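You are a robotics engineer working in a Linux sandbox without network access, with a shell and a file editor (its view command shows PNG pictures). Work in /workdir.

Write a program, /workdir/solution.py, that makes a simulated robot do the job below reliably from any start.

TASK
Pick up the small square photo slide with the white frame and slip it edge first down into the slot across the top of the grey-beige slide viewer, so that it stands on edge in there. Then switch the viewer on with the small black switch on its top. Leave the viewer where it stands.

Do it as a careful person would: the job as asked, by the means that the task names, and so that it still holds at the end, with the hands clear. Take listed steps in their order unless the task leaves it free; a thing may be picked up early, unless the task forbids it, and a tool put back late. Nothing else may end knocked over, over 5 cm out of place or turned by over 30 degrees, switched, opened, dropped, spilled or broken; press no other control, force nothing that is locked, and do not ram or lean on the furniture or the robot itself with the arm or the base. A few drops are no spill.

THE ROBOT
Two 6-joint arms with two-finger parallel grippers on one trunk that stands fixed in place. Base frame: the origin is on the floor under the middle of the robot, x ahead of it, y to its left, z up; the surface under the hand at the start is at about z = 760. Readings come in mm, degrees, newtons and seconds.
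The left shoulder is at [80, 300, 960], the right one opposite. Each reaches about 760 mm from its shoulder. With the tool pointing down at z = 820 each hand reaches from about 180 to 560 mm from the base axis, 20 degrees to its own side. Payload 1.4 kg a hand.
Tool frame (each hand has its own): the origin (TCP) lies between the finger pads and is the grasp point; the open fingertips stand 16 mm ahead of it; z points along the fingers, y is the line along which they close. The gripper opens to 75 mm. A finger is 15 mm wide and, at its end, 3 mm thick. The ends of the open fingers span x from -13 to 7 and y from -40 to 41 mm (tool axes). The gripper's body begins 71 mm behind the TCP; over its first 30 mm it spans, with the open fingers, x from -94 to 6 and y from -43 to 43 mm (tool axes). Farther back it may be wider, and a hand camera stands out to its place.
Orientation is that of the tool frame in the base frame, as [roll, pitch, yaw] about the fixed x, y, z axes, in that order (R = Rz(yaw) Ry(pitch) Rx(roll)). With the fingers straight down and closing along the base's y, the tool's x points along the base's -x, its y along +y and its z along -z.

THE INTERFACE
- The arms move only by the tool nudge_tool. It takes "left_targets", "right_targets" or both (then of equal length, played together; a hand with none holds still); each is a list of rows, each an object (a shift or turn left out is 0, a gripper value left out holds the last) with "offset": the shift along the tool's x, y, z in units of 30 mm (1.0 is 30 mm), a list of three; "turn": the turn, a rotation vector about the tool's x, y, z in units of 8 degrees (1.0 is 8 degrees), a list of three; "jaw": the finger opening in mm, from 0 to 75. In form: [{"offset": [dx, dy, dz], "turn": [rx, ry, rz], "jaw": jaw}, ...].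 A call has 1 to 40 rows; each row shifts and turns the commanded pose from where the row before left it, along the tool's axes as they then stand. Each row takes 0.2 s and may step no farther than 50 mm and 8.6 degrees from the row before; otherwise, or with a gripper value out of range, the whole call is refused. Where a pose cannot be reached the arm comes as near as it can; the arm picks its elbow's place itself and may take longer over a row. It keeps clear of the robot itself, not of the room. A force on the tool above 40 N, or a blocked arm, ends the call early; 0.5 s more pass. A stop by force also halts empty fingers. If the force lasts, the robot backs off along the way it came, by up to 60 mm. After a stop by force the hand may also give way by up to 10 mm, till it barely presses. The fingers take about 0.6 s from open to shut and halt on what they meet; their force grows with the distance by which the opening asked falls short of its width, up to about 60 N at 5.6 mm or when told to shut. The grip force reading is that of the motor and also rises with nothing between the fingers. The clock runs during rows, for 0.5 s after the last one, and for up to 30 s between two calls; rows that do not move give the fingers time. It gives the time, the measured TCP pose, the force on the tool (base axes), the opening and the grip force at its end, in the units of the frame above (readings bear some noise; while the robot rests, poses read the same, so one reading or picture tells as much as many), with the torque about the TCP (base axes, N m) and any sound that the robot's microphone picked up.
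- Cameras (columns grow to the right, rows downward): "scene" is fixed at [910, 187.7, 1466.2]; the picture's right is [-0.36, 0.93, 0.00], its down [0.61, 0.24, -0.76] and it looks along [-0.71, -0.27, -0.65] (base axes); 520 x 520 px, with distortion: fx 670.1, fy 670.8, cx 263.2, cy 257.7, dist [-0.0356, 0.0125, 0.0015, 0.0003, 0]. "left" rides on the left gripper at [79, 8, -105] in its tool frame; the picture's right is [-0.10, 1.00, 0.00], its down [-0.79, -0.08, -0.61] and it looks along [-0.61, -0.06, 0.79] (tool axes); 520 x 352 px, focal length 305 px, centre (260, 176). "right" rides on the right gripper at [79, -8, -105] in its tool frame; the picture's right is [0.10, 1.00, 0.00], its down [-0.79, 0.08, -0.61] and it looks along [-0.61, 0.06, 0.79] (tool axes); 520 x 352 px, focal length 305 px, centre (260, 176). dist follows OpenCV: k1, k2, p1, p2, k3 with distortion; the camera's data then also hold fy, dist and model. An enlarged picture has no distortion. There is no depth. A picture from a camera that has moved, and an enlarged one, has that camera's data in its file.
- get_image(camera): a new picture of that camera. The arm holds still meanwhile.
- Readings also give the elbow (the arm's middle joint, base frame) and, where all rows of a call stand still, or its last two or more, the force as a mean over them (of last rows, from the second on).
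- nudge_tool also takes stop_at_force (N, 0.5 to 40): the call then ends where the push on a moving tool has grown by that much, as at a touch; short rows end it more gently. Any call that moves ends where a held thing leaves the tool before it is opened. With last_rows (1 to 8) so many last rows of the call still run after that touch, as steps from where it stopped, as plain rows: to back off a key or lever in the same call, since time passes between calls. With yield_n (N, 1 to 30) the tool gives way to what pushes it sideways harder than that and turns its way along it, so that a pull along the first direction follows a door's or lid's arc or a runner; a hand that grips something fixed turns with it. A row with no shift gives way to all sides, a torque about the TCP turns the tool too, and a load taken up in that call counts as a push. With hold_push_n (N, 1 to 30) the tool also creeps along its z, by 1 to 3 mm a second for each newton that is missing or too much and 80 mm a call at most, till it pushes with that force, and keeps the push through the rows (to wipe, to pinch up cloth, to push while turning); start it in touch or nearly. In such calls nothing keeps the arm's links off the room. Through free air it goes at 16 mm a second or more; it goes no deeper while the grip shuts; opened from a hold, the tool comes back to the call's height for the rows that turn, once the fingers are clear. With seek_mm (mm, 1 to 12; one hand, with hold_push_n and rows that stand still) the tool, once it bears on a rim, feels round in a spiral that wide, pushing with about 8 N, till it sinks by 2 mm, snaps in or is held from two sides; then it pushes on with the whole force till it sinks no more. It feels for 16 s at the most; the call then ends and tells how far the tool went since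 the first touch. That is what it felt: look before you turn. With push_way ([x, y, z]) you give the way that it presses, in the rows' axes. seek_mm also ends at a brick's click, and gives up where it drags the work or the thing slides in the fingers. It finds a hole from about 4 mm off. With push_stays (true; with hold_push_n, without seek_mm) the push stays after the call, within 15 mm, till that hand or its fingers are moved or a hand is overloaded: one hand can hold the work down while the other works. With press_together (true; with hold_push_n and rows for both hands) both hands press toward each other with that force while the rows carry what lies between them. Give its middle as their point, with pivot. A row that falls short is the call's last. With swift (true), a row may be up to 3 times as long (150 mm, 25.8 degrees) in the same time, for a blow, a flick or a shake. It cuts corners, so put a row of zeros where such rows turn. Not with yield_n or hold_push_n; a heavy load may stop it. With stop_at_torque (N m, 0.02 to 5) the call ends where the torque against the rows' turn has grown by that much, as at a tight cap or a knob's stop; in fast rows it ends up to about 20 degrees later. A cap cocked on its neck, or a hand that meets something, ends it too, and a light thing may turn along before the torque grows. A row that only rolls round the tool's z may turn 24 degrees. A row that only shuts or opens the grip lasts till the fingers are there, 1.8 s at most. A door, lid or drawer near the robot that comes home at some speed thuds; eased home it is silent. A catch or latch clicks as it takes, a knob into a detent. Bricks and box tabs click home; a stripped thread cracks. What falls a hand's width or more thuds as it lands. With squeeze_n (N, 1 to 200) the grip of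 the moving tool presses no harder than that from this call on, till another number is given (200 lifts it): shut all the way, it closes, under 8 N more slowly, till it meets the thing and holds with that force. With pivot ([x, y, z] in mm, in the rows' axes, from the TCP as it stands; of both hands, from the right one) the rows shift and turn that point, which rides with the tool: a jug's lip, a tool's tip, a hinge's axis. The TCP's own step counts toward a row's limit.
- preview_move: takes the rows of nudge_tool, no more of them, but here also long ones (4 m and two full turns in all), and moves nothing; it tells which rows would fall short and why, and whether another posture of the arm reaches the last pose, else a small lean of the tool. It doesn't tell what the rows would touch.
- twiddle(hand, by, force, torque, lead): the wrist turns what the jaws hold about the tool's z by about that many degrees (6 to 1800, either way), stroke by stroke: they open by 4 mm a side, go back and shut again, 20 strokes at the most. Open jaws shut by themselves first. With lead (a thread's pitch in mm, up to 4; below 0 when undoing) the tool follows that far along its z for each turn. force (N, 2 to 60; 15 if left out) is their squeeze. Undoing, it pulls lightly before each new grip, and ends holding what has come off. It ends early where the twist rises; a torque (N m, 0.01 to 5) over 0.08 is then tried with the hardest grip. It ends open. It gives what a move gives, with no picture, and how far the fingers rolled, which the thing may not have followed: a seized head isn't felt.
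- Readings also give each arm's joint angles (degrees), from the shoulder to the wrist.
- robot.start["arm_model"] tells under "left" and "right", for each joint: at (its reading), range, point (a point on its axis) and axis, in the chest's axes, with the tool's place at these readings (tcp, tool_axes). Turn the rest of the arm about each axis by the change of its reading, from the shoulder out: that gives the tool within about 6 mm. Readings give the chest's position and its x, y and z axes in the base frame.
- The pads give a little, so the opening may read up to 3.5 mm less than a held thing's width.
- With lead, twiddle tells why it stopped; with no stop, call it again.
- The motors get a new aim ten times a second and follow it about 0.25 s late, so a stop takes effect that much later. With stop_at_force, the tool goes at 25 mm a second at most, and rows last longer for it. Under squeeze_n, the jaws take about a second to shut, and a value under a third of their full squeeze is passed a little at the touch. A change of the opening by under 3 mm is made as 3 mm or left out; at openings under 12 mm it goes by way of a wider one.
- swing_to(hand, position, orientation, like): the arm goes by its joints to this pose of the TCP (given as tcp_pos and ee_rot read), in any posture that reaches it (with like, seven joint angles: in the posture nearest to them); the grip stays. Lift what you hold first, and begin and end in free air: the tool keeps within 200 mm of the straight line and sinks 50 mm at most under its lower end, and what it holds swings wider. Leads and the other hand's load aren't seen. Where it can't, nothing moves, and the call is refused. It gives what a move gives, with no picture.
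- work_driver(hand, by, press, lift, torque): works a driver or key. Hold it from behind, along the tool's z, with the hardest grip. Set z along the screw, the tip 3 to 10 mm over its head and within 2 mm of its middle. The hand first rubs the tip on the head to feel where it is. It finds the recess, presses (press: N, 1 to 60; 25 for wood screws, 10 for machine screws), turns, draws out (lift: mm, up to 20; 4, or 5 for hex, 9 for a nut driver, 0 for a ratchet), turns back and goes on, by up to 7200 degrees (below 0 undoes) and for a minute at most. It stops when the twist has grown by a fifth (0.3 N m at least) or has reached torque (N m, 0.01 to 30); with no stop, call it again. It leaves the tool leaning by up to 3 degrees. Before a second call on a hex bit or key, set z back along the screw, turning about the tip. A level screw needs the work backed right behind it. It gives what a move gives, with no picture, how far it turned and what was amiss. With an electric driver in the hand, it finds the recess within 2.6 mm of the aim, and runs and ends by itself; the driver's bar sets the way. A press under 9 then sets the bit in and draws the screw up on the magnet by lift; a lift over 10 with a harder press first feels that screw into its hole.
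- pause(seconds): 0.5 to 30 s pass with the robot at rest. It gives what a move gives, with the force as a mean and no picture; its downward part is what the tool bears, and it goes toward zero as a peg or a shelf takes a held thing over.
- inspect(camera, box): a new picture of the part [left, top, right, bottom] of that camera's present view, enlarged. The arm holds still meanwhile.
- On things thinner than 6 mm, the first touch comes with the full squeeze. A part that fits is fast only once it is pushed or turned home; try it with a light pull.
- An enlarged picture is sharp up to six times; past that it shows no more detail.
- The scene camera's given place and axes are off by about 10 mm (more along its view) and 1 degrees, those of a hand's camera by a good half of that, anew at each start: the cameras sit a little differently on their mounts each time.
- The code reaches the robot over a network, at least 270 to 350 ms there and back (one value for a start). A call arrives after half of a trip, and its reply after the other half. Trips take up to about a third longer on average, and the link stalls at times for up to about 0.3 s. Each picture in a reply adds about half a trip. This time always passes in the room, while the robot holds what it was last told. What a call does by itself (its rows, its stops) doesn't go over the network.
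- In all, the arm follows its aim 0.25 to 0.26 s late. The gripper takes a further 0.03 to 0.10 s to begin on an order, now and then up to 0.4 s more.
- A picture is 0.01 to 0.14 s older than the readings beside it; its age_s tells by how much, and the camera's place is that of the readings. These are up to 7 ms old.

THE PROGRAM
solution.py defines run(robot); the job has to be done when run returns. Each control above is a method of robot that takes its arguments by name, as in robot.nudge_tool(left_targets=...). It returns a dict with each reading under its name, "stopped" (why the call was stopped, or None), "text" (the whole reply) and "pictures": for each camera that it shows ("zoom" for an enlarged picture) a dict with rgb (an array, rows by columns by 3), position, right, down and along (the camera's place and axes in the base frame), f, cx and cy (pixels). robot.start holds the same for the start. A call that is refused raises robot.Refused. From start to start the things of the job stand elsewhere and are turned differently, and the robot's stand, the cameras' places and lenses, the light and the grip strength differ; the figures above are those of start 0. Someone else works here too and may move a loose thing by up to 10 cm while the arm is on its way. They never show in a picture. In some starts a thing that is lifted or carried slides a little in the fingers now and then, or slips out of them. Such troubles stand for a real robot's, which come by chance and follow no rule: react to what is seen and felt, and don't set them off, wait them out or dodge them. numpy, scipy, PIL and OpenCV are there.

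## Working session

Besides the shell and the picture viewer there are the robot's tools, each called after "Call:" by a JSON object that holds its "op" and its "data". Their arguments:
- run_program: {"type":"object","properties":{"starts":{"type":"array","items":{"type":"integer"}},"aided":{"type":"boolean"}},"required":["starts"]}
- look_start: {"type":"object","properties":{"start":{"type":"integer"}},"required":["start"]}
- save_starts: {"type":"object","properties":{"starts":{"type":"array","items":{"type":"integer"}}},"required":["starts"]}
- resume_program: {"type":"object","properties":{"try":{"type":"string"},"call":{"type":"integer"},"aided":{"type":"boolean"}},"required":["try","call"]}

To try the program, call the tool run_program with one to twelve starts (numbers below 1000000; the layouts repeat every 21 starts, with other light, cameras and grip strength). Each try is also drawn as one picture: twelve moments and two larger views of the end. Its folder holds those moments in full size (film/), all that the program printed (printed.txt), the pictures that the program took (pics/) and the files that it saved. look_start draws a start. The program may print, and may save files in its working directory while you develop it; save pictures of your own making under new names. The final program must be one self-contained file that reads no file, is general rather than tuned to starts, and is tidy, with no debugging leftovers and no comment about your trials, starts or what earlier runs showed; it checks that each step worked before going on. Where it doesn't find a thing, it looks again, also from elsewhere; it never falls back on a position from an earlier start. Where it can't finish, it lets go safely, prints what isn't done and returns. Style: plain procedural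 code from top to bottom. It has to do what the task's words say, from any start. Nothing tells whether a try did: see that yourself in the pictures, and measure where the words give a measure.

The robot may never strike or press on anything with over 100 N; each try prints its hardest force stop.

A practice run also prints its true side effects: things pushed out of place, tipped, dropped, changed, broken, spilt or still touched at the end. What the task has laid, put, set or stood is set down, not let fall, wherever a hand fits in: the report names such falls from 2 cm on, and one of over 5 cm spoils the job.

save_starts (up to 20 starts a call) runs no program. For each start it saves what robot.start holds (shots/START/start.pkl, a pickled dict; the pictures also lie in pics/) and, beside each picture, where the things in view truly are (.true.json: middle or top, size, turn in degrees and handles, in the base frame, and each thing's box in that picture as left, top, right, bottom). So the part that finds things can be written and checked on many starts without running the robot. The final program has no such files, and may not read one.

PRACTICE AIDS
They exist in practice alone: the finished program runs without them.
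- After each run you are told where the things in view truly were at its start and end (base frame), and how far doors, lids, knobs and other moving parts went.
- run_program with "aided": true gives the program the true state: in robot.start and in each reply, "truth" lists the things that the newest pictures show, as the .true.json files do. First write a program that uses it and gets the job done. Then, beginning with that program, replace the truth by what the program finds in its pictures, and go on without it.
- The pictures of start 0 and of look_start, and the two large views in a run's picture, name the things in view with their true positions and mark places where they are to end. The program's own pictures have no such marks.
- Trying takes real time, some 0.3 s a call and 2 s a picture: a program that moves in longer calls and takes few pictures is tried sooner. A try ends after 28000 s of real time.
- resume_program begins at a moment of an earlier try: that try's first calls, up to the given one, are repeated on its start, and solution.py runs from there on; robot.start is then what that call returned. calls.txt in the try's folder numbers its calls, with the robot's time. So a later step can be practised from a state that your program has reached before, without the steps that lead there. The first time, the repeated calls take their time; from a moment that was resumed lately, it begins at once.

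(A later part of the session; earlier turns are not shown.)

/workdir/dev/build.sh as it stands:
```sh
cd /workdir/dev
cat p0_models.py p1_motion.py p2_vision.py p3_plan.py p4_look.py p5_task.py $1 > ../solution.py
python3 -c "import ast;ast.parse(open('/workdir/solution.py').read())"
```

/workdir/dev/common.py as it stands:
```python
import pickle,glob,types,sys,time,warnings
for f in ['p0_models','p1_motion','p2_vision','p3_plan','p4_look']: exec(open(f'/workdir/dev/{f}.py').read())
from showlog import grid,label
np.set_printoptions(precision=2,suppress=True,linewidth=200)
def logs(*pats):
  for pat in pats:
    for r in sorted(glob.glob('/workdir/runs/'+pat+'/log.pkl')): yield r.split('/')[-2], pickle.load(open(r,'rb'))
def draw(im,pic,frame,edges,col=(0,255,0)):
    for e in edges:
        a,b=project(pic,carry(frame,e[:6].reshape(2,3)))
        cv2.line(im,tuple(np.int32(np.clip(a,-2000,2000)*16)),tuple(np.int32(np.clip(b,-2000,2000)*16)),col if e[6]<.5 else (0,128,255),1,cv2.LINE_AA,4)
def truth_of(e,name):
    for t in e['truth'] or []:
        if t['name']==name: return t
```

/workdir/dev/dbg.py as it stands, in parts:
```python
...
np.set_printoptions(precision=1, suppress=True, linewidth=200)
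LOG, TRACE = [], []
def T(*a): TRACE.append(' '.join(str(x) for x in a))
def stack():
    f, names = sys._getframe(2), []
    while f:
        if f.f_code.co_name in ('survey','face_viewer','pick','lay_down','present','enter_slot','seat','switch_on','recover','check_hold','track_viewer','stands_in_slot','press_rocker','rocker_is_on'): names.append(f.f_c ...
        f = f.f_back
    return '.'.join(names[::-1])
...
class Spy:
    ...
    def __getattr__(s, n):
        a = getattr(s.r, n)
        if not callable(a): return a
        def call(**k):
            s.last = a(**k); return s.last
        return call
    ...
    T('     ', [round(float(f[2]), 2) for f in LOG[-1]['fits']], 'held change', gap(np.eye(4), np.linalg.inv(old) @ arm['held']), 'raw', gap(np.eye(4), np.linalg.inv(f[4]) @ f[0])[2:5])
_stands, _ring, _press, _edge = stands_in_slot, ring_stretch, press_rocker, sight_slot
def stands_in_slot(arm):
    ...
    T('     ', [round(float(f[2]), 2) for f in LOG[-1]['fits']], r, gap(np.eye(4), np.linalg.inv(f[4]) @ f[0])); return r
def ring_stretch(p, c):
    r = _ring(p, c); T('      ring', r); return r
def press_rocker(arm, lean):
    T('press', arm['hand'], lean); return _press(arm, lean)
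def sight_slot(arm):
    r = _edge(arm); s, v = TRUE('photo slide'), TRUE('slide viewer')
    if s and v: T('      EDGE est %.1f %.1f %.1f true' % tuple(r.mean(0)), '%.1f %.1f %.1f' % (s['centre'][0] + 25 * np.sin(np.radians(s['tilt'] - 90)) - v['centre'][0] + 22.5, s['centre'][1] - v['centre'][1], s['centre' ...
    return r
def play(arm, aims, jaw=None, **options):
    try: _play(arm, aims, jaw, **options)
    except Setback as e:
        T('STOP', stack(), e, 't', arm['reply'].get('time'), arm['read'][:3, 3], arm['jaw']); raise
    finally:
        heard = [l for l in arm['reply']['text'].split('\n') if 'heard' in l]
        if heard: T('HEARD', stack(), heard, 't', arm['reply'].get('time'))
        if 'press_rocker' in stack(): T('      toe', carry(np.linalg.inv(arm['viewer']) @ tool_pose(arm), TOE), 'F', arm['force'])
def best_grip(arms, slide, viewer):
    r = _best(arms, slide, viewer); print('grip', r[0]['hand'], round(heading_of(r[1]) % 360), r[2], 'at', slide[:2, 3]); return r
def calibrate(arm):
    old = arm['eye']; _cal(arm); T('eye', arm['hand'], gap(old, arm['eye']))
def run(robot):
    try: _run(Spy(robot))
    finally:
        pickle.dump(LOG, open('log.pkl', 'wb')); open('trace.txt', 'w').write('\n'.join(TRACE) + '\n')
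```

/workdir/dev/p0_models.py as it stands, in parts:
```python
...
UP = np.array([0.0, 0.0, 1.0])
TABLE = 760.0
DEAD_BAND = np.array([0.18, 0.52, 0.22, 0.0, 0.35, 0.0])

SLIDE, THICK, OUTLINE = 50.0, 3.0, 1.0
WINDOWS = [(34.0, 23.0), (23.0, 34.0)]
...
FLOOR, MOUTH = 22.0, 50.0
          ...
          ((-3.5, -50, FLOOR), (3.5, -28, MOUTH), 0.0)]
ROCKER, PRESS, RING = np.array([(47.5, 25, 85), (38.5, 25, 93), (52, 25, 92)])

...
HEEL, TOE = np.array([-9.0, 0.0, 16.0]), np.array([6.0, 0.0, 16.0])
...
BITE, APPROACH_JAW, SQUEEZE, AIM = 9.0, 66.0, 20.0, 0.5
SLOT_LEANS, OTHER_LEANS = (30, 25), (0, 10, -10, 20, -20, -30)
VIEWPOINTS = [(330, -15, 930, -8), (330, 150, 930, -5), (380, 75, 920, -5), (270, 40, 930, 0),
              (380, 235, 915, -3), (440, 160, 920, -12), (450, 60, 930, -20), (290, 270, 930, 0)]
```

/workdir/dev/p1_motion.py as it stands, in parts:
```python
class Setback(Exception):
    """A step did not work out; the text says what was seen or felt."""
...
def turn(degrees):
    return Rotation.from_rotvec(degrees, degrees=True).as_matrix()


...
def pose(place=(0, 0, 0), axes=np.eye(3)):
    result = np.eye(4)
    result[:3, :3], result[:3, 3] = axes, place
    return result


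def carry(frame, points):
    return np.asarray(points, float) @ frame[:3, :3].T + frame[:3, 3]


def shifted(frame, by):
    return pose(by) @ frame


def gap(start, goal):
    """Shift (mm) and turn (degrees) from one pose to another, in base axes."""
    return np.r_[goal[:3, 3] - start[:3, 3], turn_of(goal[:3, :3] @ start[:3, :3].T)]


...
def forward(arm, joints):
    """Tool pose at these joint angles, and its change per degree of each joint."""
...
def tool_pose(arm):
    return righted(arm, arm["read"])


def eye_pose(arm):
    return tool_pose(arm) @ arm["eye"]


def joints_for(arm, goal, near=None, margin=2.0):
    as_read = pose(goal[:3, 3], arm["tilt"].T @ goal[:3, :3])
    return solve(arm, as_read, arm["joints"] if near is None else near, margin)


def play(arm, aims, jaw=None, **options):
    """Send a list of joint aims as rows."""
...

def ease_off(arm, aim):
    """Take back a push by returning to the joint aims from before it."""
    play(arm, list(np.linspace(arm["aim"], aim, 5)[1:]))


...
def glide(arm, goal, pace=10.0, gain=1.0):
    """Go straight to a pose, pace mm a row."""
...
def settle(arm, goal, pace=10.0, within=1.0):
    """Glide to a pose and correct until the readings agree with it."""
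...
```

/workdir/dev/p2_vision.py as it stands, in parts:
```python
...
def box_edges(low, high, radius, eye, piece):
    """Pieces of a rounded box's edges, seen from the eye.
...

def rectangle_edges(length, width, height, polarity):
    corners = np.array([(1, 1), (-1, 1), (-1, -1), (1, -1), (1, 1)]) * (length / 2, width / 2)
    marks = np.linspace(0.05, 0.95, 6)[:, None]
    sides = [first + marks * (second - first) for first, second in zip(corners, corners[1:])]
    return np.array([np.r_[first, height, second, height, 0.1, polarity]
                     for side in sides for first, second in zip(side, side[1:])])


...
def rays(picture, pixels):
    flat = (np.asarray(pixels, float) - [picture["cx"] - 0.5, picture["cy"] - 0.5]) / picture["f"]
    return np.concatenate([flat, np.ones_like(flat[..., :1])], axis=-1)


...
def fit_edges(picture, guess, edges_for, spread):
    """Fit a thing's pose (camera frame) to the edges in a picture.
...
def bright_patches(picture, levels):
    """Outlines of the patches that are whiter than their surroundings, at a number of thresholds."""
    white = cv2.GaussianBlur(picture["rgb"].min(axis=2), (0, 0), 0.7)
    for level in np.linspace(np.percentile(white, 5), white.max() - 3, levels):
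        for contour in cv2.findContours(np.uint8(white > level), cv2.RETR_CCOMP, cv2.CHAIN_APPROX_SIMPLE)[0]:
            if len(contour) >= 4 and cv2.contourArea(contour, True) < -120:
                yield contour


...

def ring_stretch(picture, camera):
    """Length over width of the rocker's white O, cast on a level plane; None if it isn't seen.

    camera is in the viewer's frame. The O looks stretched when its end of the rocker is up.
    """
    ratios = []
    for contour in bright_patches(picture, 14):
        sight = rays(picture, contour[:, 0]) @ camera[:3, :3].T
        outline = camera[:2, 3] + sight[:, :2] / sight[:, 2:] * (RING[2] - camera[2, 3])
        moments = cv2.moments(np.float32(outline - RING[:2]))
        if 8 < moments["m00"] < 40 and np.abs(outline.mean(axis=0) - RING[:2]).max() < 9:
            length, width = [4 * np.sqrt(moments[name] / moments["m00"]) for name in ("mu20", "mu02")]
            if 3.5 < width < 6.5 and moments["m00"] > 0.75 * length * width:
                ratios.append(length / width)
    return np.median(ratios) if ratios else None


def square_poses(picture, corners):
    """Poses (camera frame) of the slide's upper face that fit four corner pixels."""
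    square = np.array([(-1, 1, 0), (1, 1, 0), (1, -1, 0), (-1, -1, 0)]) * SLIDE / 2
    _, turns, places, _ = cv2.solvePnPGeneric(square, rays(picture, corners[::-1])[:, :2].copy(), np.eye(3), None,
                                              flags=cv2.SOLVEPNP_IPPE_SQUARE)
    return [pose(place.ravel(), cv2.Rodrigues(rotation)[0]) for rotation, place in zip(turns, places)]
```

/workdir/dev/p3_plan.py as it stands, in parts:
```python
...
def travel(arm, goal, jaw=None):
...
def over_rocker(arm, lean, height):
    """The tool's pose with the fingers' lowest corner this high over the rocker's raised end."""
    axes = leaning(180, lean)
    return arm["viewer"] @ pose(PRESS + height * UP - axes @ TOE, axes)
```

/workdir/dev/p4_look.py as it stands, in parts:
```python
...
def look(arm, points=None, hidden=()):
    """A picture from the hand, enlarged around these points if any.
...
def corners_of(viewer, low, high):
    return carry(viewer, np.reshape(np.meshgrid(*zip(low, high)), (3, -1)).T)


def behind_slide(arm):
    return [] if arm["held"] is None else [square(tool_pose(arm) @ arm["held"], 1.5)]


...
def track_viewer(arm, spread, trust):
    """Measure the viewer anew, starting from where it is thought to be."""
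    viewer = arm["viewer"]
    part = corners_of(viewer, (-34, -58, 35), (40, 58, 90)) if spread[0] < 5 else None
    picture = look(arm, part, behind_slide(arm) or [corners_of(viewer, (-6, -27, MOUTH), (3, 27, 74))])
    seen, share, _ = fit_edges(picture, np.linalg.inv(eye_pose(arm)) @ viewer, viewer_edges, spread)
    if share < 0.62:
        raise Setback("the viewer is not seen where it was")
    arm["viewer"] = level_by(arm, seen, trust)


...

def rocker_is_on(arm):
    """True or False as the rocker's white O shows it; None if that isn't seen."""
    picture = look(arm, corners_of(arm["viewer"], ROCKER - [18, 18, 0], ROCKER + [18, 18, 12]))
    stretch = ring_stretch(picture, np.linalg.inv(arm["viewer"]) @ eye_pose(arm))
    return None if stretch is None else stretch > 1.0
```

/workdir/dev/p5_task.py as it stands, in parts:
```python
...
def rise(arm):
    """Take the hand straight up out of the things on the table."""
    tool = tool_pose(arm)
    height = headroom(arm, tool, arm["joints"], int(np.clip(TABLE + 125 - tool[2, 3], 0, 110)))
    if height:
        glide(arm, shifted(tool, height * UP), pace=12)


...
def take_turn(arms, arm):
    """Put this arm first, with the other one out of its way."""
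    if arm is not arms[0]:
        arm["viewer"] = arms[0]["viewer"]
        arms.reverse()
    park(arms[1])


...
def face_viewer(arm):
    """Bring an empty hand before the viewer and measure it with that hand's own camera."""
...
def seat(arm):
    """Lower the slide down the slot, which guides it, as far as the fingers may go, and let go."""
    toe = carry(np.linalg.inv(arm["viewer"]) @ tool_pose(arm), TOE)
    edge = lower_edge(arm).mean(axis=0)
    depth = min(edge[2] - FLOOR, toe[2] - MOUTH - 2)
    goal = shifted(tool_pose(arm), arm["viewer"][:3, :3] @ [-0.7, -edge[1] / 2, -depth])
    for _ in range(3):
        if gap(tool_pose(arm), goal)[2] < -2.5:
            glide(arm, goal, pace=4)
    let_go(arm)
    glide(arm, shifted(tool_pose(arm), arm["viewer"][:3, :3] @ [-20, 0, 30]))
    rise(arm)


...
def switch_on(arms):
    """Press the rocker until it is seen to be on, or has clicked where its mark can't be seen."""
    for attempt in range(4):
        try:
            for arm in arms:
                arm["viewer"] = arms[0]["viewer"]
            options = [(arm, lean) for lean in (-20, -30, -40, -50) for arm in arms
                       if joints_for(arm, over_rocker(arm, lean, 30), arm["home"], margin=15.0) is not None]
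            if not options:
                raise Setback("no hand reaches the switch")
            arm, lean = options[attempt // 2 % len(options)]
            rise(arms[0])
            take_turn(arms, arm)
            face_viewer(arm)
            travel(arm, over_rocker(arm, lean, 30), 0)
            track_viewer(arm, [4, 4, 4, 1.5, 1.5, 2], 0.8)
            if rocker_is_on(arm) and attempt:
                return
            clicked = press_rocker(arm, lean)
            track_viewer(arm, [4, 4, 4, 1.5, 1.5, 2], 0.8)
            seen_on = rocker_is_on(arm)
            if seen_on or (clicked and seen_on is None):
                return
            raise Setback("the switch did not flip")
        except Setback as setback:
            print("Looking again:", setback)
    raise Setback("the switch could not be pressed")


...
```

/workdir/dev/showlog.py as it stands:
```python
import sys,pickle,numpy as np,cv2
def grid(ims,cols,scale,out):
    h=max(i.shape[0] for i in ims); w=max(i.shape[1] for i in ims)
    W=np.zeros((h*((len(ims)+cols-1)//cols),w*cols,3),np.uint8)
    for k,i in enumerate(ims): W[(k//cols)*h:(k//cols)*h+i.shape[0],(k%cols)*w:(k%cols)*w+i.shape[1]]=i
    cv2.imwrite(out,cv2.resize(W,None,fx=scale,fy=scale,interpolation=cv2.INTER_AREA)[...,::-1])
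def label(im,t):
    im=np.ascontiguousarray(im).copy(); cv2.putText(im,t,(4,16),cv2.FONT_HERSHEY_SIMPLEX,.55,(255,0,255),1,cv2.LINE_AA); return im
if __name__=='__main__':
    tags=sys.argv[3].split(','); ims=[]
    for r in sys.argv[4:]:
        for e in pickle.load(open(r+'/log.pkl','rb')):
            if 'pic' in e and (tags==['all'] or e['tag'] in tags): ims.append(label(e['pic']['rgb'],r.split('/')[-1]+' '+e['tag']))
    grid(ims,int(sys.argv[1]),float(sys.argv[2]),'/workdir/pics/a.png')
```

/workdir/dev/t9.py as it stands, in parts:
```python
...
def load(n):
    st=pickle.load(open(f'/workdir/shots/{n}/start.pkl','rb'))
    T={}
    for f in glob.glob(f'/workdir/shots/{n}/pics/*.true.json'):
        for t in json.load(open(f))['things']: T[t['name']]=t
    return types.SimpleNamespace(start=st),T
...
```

View /workdir/pics/a.png

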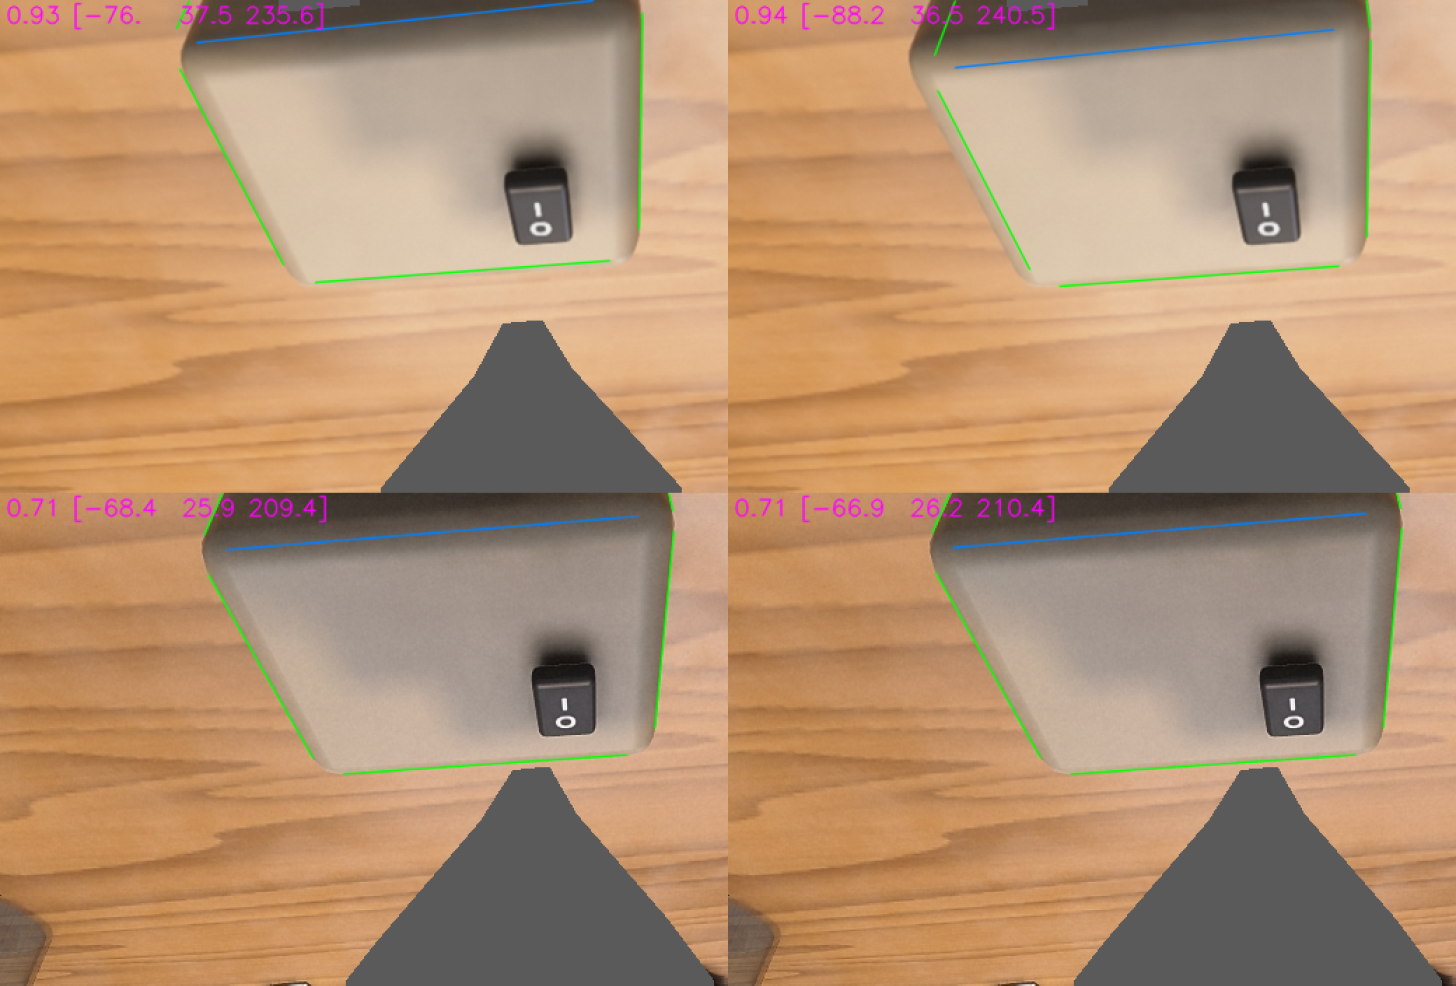

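```bash
cd /workdir/dev; cat > t23.py <<'EOF'
exec(open('common.py').read())
def pic_of(e):
    p=dict(e['pic']); c=p['rgb'].astype(np.float32); m=np.unpackbits(e['mask'])[:c.shape[0]*c.shape[1]].reshape(c.shape[:2]); c[m>0]=np.nan; p['clear']=c; return p
def rocker_edges(eye,box=((-11,-7.5,0),(11,7.5,6.5),1.5)):
    edges=np.array(box_edges(*box,eye,2.5))
    edges=edges[(edges[:,6]<0.2)&(edges[:,[0,3]].min(axis=1)>box[0][0]+1.6)]
    edges[:,7]=np.sign(np.cross(edges[:,3:6]-edges[:,:3],edges[:,:3]-eye)@([0,0,3]-eye))*SG
    return edges
SG=float(sys.argv[1])
ims=[]
for r,k in (('018_start5',37),('019_start4',21),('019_start2',22),('019_start18',26),('019_start0',22),('019_start0',25),('019_start0',28),('019_start0',34),('019_start0',23)):
    L=pickle.load(open(f'/workdir/runs/{r}/log.pkl','rb')); e=L[k]; p=pic_of(e); V=(e['fits'] or L[k-1]['fits'])[0][0]
    g=V@pose(ROCKER,turn([0,12,0]))
    f,sh,d=fit_edges(p,g,rocker_edges,[5,4,5,.5,.5,1])
    print(r,k,e['tag'],round(sh,2),gap(np.linalg.inv(V)@g,np.linalg.inv(V)@f),d)
    o=p['rgb'].copy(); draw(o,p,f,rocker_edges(np.linalg.inv(f)[:3,3])); ims.append(o)
grid(ims,3,1,'/workdir/pics/a.png')
EOF
python3 t23.py 1; python3 t23.py -1
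```

```text
018_start5 37 switch_on 0.17 [-11.62   6.09 -11.9    0.05   0.01  -0.47] [1.55 0.1  1.18 0.47 0.5  0.79]
019_start4 21 switch_on.rocker_is_on 0.86 [ 17.16   0.57 -18.2   -0.03  -0.08   0.13] [0.4  0.04 0.23 0.49 0.49 0.18]
019_start2 22 switch_on.rocker_is_on 0.2 [-12.49  -5.2   -9.77  -0.08   0.01  -0.17] [2.05 0.22 1.44 0.45 0.5  0.63]
019_start18 26 switch_on.rocker_is_on 0.24 [-9.81  0.56 -9.84  0.01  0.01 -0.06] [3.3  0.29 2.43 0.44 0.5  0.72]
019_start0 22 switch_on.rocker_is_on 0.24 [-7.94  0.51 -7.49 -0.01  0.01  0.01] [4.03 0.34 2.85 0.45 0.5  0.78]
019_start0 25 switch_on.rocker_is_on 0.48 [ 10.33  -1.85 -19.41  -0.1    0.02   0.43] [0.69 0.09 0.48 0.49 0.5  0.47]
019_start0 28 switch_on.rocker_is_on 0.78 [ 15.64  -2.85 -18.94  -0.23  -0.1    0.37] [0.57 0.04 0.38 0.48 0.5  0.23]
019_start0 34 switch_on.rocker_is_on 0.1 [-5.88  4.87 -7.54  0.03  0.01  0.15] [4.22 0.3  2.21 0.49 0.5  0.95]
019_start0 23 switch_on.press_rocker.track_viewer 0.06 [-3.58 -2.14 -9.51 -0.02  0.01 -0.07] [4.94 0.34 1.79 0.5  0.5  1.  ]
018_start5 37 switch_on 1.0 [ 0.81 -0.04  0.83  0.14 -0.04  0.08] [0.31 0.03 0.18 0.38 0.48 0.16]
019_start4 21 switch_on.rocker_is_on 1.0 [ 0.7   0.17  0.19 -0.03 -0.09  0.05] [0.29 0.03 0.16 0.37 0.48 0.15]
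019_start2 22 switch_on.rocker_is_on 1.0 [ 1.85  0.04  0.33  0.1  -0.09  0.29] [0.36 0.02 0.2  0.38 0.48 0.15]
019_start18 26 switch_on.rocker_is_on 1.0 [ 1.19  0.11  4.47  0.16 -0.07  0.13] [0.31 0.03 0.17 0.37 0.48 0.15]
019_start0 22 switch_on.rocker_is_on 1.0 [-3.64 -0.82  6.31  0.01 -0.06  0.06] [0.31 0.03 0.18 0.37 0.49 0.15]
019_start0 25 switch_on.rocker_is_on 1.0 [ 1.71 -0.22 -0.2   0.21 -0.11  0.39] [0.33 0.03 0.2  0.38 0.48 0.15]
019_start0 28 switch_on.rocker_is_on 1.0 [-4.14 -0.79  5.09  0.08 -0.12  0.41] [0.36 0.03 0.23 0.38 0.49 0.16]
019_start0 34 switch_on.rocker_is_on 1.0 [-4.46 -0.66  4.22  0.17 -0.06  0.32] [0.37 0.02 0.16 0.36 0.47 0.14]
019_start0 23 switch_on.press_rocker.track_viewer 0.5 [ 0.32 -0.43  1.53  0.09  0.01  0.42] [5.   0.1  0.6  0.5  0.5  0.83]
```

View /workdir/pics/a.png

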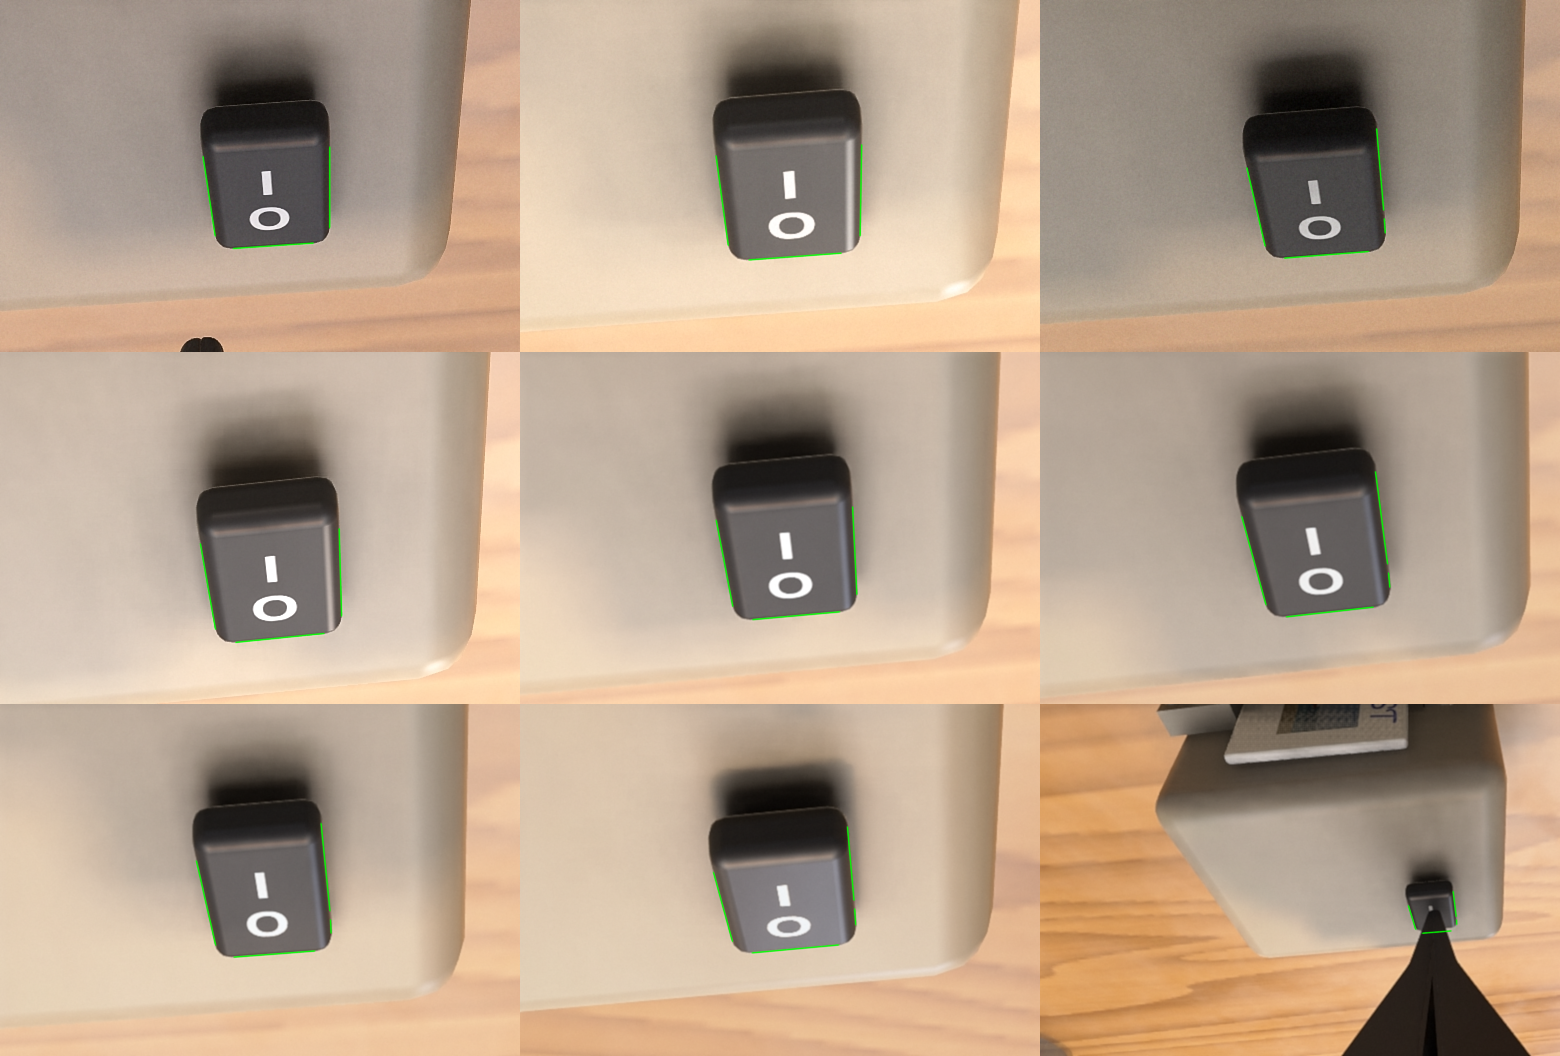

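```bash
cd /workdir/dev; python3 - <<'EOF'
s=open('p0_models.py').read()
s=s.replace("""DEAD_BAND = np.array([0.18, 0.52, 0.22, 0.0, 0.35, 0.0])
""","""DEAD_BAND = np.array([0.18, 0.52, 0.22, 0.0, 0.35, 0.0])
STIFFNESS = np.array([80.0, 80.0, 80.0, 10.0, 10.0, 10.0])
""")
s=s.replace("(38.5, 25, 93), (52, 25, 92)])","(38, 25, 93), (52, 25, 92)])\nROCKER_BOX, ROCKER_TILT = ((-12, -7.5, 0), (12, 7.5, 6.5), 1.5), 12.0")
open('p0_models.py','w').write(s)

s=open('p1_motion.py').read()
s=s.replace('''def ease_off(''','''def push(arm, force):
    """Add this force (N) at the fingertips by leading each joint's spring with its share of it."""
    tool, slope = forward(arm, arm["joints"])
    lever = np.degrees(slope[:3].T) + np.cross(slope[3:].T, tool[:3, :3] @ TOE)
    lead = np.degrees(lever @ arm["tilt"].T @ force / 1000 / STIFFNESS)
    play(arm, [arm["aim"] + lead / 2, arm["aim"] + lead])


def ease_off(''')
open('p1_motion.py','w').write(s)

s=open('p2_vision.py').read()
s=s.replace('''def rectangle_edges(''','''def rocker_edges(eye):
    """The black rocker's outline, but for its near end, which merges with its shadow."""
    edges = np.array(box_edges(*ROCKER_BOX, eye, 2.5))
    edges = edges[(edges[:, 6] < 0.2) & (edges[:, 0] > ROCKER_BOX[0][0] + ROCKER_BOX[2])]
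    edges[:, 7] = np.sign(np.cross(edges[:, :3] - eye, edges[:, 3:6] - eye) @ ([0, 0, 3] - eye))
    return edges


def rectangle_edges(''')
a=s.index('def ring_stretch'); b=s.index('def square_poses')
s=s[:a]+'''def find_ring(picture, camera):
    """The rocker's white O, cast on a level plane: its x and y, and its length over its width.

    camera is in the viewer's frame. The O looks stretched when its end of the rocker is up.
    """
    rings = []
    for contour in bright_patches(picture, 16):
        sight = rays(picture, contour[:, 0]) @ camera[:3, :3].T
        outline = camera[:2, 3] + sight[:, :2] / sight[:, 2:] * (RING[2] - camera[2, 3])
        moments = cv2.moments(np.float32(outline))
        if 7 < moments["m00"] < 45:
            x, y, along, across = [moments[name] / moments["m00"] for name in ("m10", "m01", "mu20", "mu02")]
            if 3.5 < 4 * across ** 0.5 < 6.5 and moments["m00"] > 12 * (along * across) ** 0.5:
                rings.append([x, y, (along / across) ** 0.5])
    groups = [[other for other in rings if np.allclose(ring[:2], other[:2], atol=1.0)] for ring in rings]
    best = max(groups, key=len, default=[])
    return np.median(best, axis=0) if len(best) > 3 else None


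'''+s[b:]
s=s.replace("cv2.contourArea(contour, True) < -120","cv2.contourArea(contour, True) < -100")
open('p2_vision.py','w').write(s)

s=open('p4_look.py').read()
a=s.index('def rocker_is_on')
s=s[:a]+'''def rocker_is_on(arm, span):
    """Whether the switch is on, as its white O shows; if it is off, its outline corrects the viewer's pose."""
    picture = look(arm, corners_of(arm["viewer"], ROCKER - [span, span, 0], ROCKER + [span, span, 12]))
    ring = find_ring(picture, np.linalg.inv(arm["viewer"]) @ eye_pose(arm))
    if ring is None:
        raise Setback("the switch's mark is not seen")
    if ring[2] > 1.0:
        return True
    guess = arm["viewer"] @ pose(ROCKER + np.r_[ring[:2] - RING[:2], 0], turn([0, ROCKER_TILT, 0]))
    seen, share, _ = fit_edges(picture, np.linalg.inv(eye_pose(arm)) @ guess, rocker_edges, [5, 3, 5, 0.5, 0.5, 1])
    if share < 0.7:
        raise Setback("the switch's outline is not seen")
    arm["viewer"] = shifted(arm["viewer"], (eye_pose(arm) @ seen)[:3, 3] - carry(arm["viewer"], ROCKER))
    return False
'''
s=s.replace("""behind_slide(arm) or [corners_of(viewer, (-6, -27, MOUTH), (3, 27, 74))]""","behind_slide(arm)")
open('p4_look.py','w').write(s)

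s=open('p3_plan.py').read()
s+='''

def toe_place(arm):
    return carry(np.linalg.inv(arm["viewer"]) @ tool_pose(arm), TOE)
'''
open('p3_plan.py','w').write(s)

s=open('p5_task.py').read()
s=s.replace("""    toe = carry(np.linalg.inv(arm["viewer"]) @ tool_pose(arm), TOE)
""","").replace("toe[2] - MOUTH - 2","toe_place(arm)[2] - MOUTH - 2")
a=s.index('def press_rocker'); b=s.index('def run(')
s=s[:a]+'''def press_rocker(arm, lean):
    """Set the shut fingers on the rocker's raised end and push harder until it clicks or they slip."""
    settle(arm, over_rocker(arm, lean, 7), within=1.5)
    settle(arm, over_rocker(arm, lean, 3), pace=3, within=0.8)
    above = arm["aim"]
    glide(arm, over_rocker(arm, lean, -2), pace=3)
    way = arm["viewer"][:3, :3] @ turn([0, (lean + ROCKER_TILT) / 2, 0]) @ -UP
    touch = toe_place(arm)
    for _ in range(14):
        drift = toe_place(arm) - touch
        if "click" in arm["reply"]["text"] or np.abs(drift[:2]).max() > 3.5 or drift[2] < -6:
            break
        push(arm, 2.3 * way)
    ease_off(arm, above)
    glide(arm, shifted(tool_pose(arm), 25 * UP))


def switch_on(arms):
    """Press the rocker until it is seen to be on."""
    for attempt in range(6):
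        try:
            rise(arms[0])
            arms[1]["viewer"] = arms[0]["viewer"]
            options = [(arm, lean) for lean in SWITCH_LEANS for arm in arms
                       if joints_for(arm, over_rocker(arm, lean, 25), arm["home"], margin=10.0) is not None]
            if not options:
                raise Setback("no hand reaches the switch")
            arm, lean = options[attempt // 2 % len(options)]
            take_turn(arms, arm)
            face_viewer(arm)
            travel(arm, over_rocker(arm, lean, 40), 0)
            if rocker_is_on(arm, 32):
                return
            settle(arm, over_rocker(arm, lean, 24), within=2.0)
            if not rocker_is_on(arm, 20):
                press_rocker(arm, lean)
            if rocker_is_on(arm, 25):
                return
            raise Setback("the switch did not flip")
        except Setback as setback:
            print("Looking again:", setback)
    raise Setback("the switch could not be pressed")


'''+s[b:]
open('p5_task.py','w').write(s)
s=open('p0_models.py').read()
s=s.replace("SLOT_LEANS, OTHER_LEANS = (30, 25), (0, 10, -10, 20, -20, -30)","SLOT_LEANS, OTHER_LEANS = (30, 25), (0, 10, -10, 20, -20, -30)\nSWITCH_LEANS = (-17, -22, -28, -35, -45)")
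open('p0_models.py','w').write(s)

s=open('dbg.py').read()
s=s.replace("if not callable(a): return a","if not callable(a) or n == 'Refused': return a")
s=s.replace("stands_in_slot, ring_stretch,","stands_in_slot, find_ring,").replace("def ring_stretch(p, c):","def find_ring(p, c):")
s=s.replace("LOG, TRACE = [], []","LOG, TRACE, MOVES = [], [], []")
s=s.replace("        heard = [l for","        MOVES.append((arm['hand'], stack(), arm['aim'], arm['joints'], arm['force'], arm['reply'][arm['hand'] + '_moment']))\n        heard = [l for")
s=s.replace("pickle.dump(LOG, open('log.pkl', 'wb'));","pickle.dump(LOG, open('log.pkl', 'wb')); pickle.dump((MOVES, robot.start['arm_model']), open('moves.pkl', 'wb'));")
s=s.replace("def press_rocker(arm, lean):\n","""_on = rocker_is_on
def rocker_is_on(arm, span):
    old = arm['viewer']; r = _on(arm, span); T('      on', r, [round(float(f[2]), 2) for f in LOG[-1]['fits']], gap(old, arm['viewer'])[:3]); return r
def press_rocker(arm, lean):
""")
open('dbg.py','w').write(s)
EOF
cat > t23.py <<'EOF'
exec(open('common.py').read())
def pic_of(e):
    p=dict(e['pic']); c=p['rgb'].astype(np.float32); m=np.unpackbits(e['mask'])[:c.shape[0]*c.shape[1]].reshape(c.shape[:2]); c[m>0]=np.nan; p['clear']=c; return p
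ims=[]
for r,k in (('018_start5',37),('018_start5',40),('019_start4',21),('019_start2',22),('019_start18',26),('019_start0',22),('019_start0',25),('019_start0',21)):
    L=pickle.load(open(f'/workdir/runs/{r}/log.pkl','rb')); e=L[k]; p=pic_of(e); V=(e['fits'] or L[k-1]['fits'])[0][0]
    g=V@pose(ROCKER,turn([0,12,0]))
    f,sh,d=fit_edges(p,g,rocker_edges,[5,4,5,.5,.5,1])
    print(r,k,e['tag'],round(sh,2),gap(np.linalg.inv(V)@g,np.linalg.inv(V)@f),find_ring(p,np.linalg.inv(V)))
    o=p['rgb'].copy(); draw(o,p,f,np.array(box_edges(*ROCKER_BOX,np.linalg.inv(f)[:3,3],2.5))); ims.append(o)
grid(ims[2:6],2,1,'/workdir/pics/a.png')
EOF
python3 t23.py; sh build.sh dbg.py
```

```text
018_start5 37 switch_on 1.0 [-0.14 -0.04  1.01  0.15 -0.06  0.07] [52.48 24.75  0.79]
018_start5 40 switch_on 0.76 [ 1.46 -0.14  1.67 -0.12 -0.21 -0.38] [51.03 24.52  1.21]
019_start4 21 switch_on.rocker_is_on 1.0 [-0.26  0.17  0.38 -0.03 -0.11  0.06] [51.65 25.    0.8 ]
019_start2 22 switch_on.rocker_is_on 1.0 [ 0.92  0.03  0.48  0.09 -0.12  0.29] [52.93 24.88  0.78]
019_start18 26 switch_on.rocker_is_on 1.0 [ 0.25  0.1   4.64  0.17 -0.09  0.14] [56.56 24.88  0.79]
019_start0 22 switch_on.rocker_is_on 1.0 [-4.6  -0.82  6.49  0.01 -0.07  0.06] [53.47 23.81  0.8 ]
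019_start0 25 switch_on.rocker_is_on 1.0 [ 0.74 -0.23 -0.    0.2  -0.13  0.36] [52.36 24.65  0.79]
019_start0 21 switch_on.track_viewer 1.0 [-4.17 -0.8   6.03  0.02  0.    0.11] None
```

View /workdir/pics/a.png

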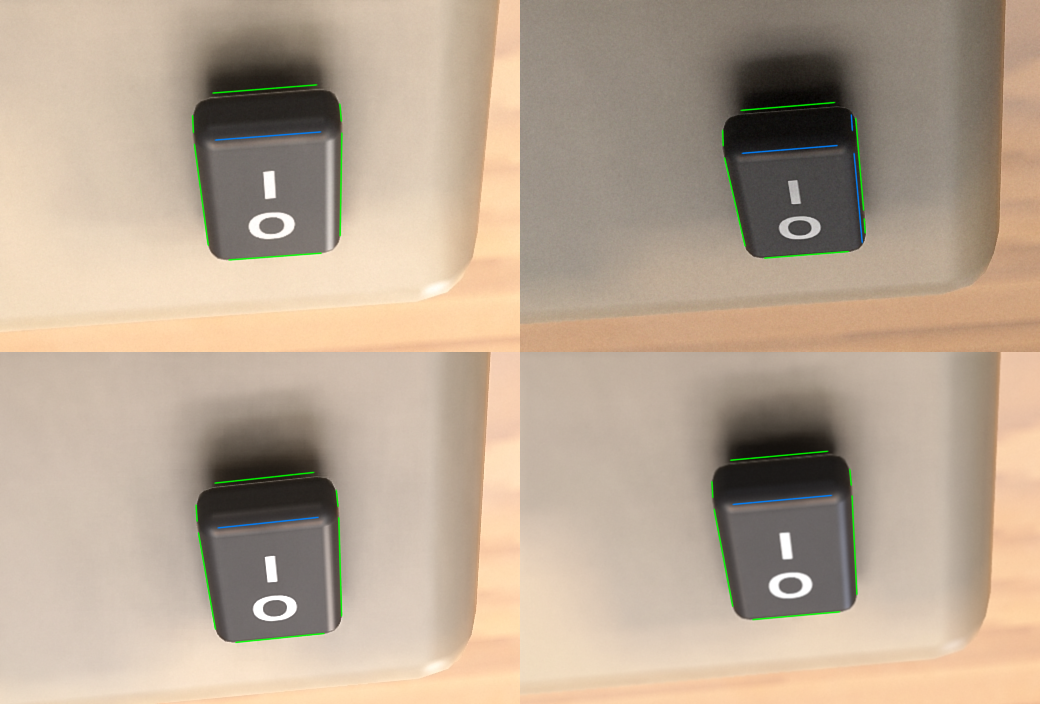

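Call:
{"op": "run_program", "data": {"starts": [0,1,3], "aided": true}}

```text
start 0: the program ran to its end; ended at 125 s after 84 calls; force stops 0; side effects: none; picture: runs/020_start0/film.png
truly, at the start (base frame, mm): photo slide middle [422.0, -151.0, 761.0], turned -104.0 degrees; slide viewer slot top [471.0, 70.0, 782.0], turned 90.0 degrees; slide viewer switch middle [519.0, 95.0, 849.0], turned to -0.0 degrees (shut 0.0, open 24.0); slide viewer middle [493.0, 70.0, 802.0], turned 90.0 degrees; coin middle [640.0, -410.0, 761.0], turned -30.0 degrees; battery tester button middle [670.0, 380.0, 784.0], slid to -0.0 (shut 0.0, open 2.0); rechargeable battery middle [680.0, 320.0, 767.0], turned 90.0 degrees; rechargeable battery middle [680.0, 280.0, 767.0], turned -105.0 degrees; coin middle [680.0, -410.0, 761.0], turned -30.0 degrees; battery tester middle [690.0, 400.0, 773.0], turned -90.0 degrees; counting money jar middle [755.0, -320.0, 830.0], turned -90.0 degrees
truly, at the end (base frame, mm): slide viewer slot top [471.0, 70.0, 782.0], turned 90.0 degrees; slide viewer switch middle [517.0, 95.0, 849.0], turned to 24.0 degrees (shut 0.0, open 24.0); tin of metal polish middle [460.0, -590.0, 771.0], turned -90.0 degrees; coin middle [640.0, -410.0, 761.0], turned -30.0 degrees; coin middle [635.0, -482.0, 761.0], turned -30.0 degrees; coin middle [645.0, -446.0, 761.0], turned -30.0 degrees; slide viewer middle [493.0, 70.0, 802.0], turned 90.0 degrees; battery tester button middle [670.0, 380.0, 784.0], slid to -0.0 (shut 0.0, open 2.0); rechargeable battery middle [680.0, 320.0, 767.0], turned 90.0 degrees; battery tester middle [690.0, 400.0, 773.0], turned -90.0 degrees; coin middle [680.0, -410.0, 761.0], turned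 -30.0 degrees; rechargeable battery middle [680.0, 280.0, 767.0], turned -105.0 degrees
truly, parts that move: slide viewer switch turns from 0 (shut) to 24 (open) degrees: -0 at the start, -0 to 24 on the way, 24 at the end; battery tester button slides from 0 (shut) to 2 (open) mm: -0 at the start, -0 to -0 on the way, -0 at the end
grip right 76 30 at [ 411.4 -135.5]
Looking again: the slide is not where it was
grip right 73 30 at [ 509.6 -165.3]
Done: the slide stands in the slot and the viewer is on.

start 1: the program ran to its end; ended at 153 s after 100 calls; force stops 0; side effects: none; picture: runs/020_start1/film.png
truly, at the start (base frame, mm): photo slide middle [462.0, -241.0, 761.0], turned -22.0 degrees; slide viewer slot top [471.0, 20.0, 782.0], turned 90.0 degrees; slide viewer switch middle [519.0, 45.0, 849.0], turned to -0.0 degrees (shut 0.0, open 24.0); battery tester button middle [670.0, 330.0, 784.0], slid to -0.0 (shut 0.0, open 2.0); slide viewer middle [493.0, 20.0, 802.0], turned 90.0 degrees; rechargeable battery middle [680.0, 270.0, 767.0], turned 90.0 degrees; rechargeable battery middle [680.0, 230.0, 767.0], turned -105.0 degrees; coin middle [640.0, -460.0, 761.0], turned -30.0 degrees; battery tester middle [690.0, 350.0, 773.0], turned -90.0 degrees; coin middle [645.0, -496.0, 761.0], turned -30.0 degrees; coin middle [680.0, -460.0, 761.0], turned -30.0 degrees; coin middle [635.0, -532.0, 761.0], turned -30.0 degrees; money jar lid middle [749.0, -370.0, 898.0], turned to -0.0 degrees (shut 0.0, open 110.0); tin of metal polish middle [460.0, -640.0, 771.0], turned -90.0 degrees; counting money jar middle [755.0, -370.0, 830.0], turned -90.0 degrees; coin middle [688.0, -496.0, 761.0], turned -30.0 degrees
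truly, at the end (base frame, mm): photo slide middle [471.0, 19.0, 807.0], turned -91.0 degrees; slide viewer slot top [471.0, 20.0, 782.0], turned 90.0 degrees; slide viewer switch middle [517.0, 45.0, 849.0], turned to 24.0 degrees (shut 0.0, open 24.0); tin of metal polish middle [460.0, -640.0, 771.0], turned -90.0 degrees; coin middle [640.0, -460.0, 761.0], turned -30.0 degrees; coin middle [645.0, -496.0, 761.0], turned -30.0 degrees; battery tester button middle [670.0, 330.0, 784.0], slid to -0.0 (shut 0.0, open 2.0); coin middle [635.0, -532.0, 761.0], turned -30.0 degrees; battery tester middle [690.0, 350.0, 773.0], turned -90.0 degrees; coin middle [680.0, -460.0, 761.0], turned -30.0 degrees; rechargeable battery middle [680.0, 270.0, 767.0], turned 90.0 degrees; slide viewer middle [493.0, 20.0, 802.0], turned 90.0 degrees; coin middle [688.0, -496.0, 761.0], turned -30.0 degrees; rechargeable battery middle [680.0, 230.0, 767.0], turned -105.0 degrees; coin middle [679.0, -532.0, 761.0], turned -30.0 degrees; money jar lid middle [749.0, -370.0, 898.0], turned to -0.0 degrees (shut 0.0, open 110.0)
truly, parts that move: slide viewer switch turns from 0 (shut) to 24 (open) degrees: -0 at the start, -0 to 24 on the way, 24 at the end; battery tester button slides from 0 (shut) to 2 (open) mm: -0 at the start, -0 to -0 on the way, -0 at the end; money jar lid turns from 0 (shut) to 110 (open) degrees: -0 at the start, -0 to -0 on the way, -0 at the end; money jar zero button slides from 0 (shut) to 2 (open) mm: -0 at the start, -0 to -0 on the way, -0 at the end
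grip right 65 30 at [ 445.4 -229.3]
Looking again: the slide is not where it was
grip right 248 30 at [ 392.1 -284.6]
Looking again: a pose is out of the arm's reach
Done: the slide stands in the slot and the viewer is on.

start 3: the program ran to its end; ended at 102 s after 71 calls; force stops 0; side effects: none; picture: runs/020_start3/film.png
truly, at the start (base frame, mm): photo slide middle [444.0, -229.0, 761.0], turned -96.0 degrees; slide viewer switch middle [469.0, 45.0, 849.0], turned to -0.0 degrees (shut 0.0, open 24.0); battery tester button middle [620.0, 330.0, 784.0], slid to -0.0 (shut 0.0, open 2.0); rechargeable battery middle [630.0, 270.0, 767.0], turned 90.0 degrees; rechargeable battery middle [630.0, 230.0, 767.0], turned -105.0 degrees; battery tester middle [640.0, 350.0, 773.0], turned -90.0 degrees; coin middle [590.0, -460.0, 761.0], turned -30.0 degrees; slide viewer middle [443.0, 20.0, 802.0], turned 90.0 degrees; coin middle [595.0, -496.0, 761.0], turned -30.0 degrees; coin middle [630.0, -460.0, 761.0], turned -30.0 degrees; money jar lid middle [699.0, -370.0, 898.0], turned to -0.0 degrees (shut 0.0, open 110.0); counting money jar middle [705.0, -370.0, 830.0], turned -90.0 degrees; coin middle [585.0, -532.0, 761.0], turned -30.0 degrees; coin middle [638.0, -496.0, 761.0], turned -30.0 degrees; coin middle [671.0, -460.0, 761.0], turned -30.0 degrees; coin middle [629.0, -532.0, 761.0], turned -30.0 degrees
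truly, at the end (base frame, mm): photo slide middle [422.0, 22.0, 807.0], turned 1.0 degrees; slide viewer switch middle [467.0, 45.0, 849.0], turned to 24.0 degrees (shut 0.0, open 24.0); tin of metal polish middle [410.0, -640.0, 771.0], turned -90.0 degrees; coin middle [590.0, -460.0, 761.0], turned -30.0 degrees; battery tester button middle [620.0, 330.0, 784.0], slid to -0.0 (shut 0.0, open 2.0); coin middle [595.0, -496.0, 761.0], turned -30.0 degrees; coin middle [585.0, -532.0, 761.0], turned -30.0 degrees; battery tester middle [640.0, 350.0, 773.0], turned -90.0 degrees; coin middle [630.0, -460.0, 761.0], turned -30.0 degrees; rechargeable battery middle [630.0, 270.0, 767.0], turned 90.0 degrees; coin middle [638.0, -496.0, 761.0], turned -30.0 degrees; coin middle [629.0, -532.0, 761.0], turned -30.0 degrees; money jar lid middle [699.0, -370.0, 898.0], turned to -0.0 degrees (shut 0.0, open 110.0); rechargeable battery middle [630.0, 230.0, 767.0], turned -105.0 degrees; coin middle [671.0, -460.0, 761.0], turned -30.0 degrees; slide viewer middle [443.0, 20.0, 802.0], turned 90.0 degrees
truly, parts that move: slide viewer switch turns from 0 (shut) to 24 (open) degrees: -0 at the start, -0 to 24 on the way, 24 at the end; battery tester button slides from 0 (shut) to 2 (open) mm: -0 at the start, -0 to -0 on the way, -0 at the end; money jar lid turns from 0 (shut) to 110 (open) degrees: -0 at the start, -0 to -0 on the way, -0 at the end
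grip right 85 30 at [ 456.3 -223.6]
Done: the slide stands in the slot and the viewer is on.
```

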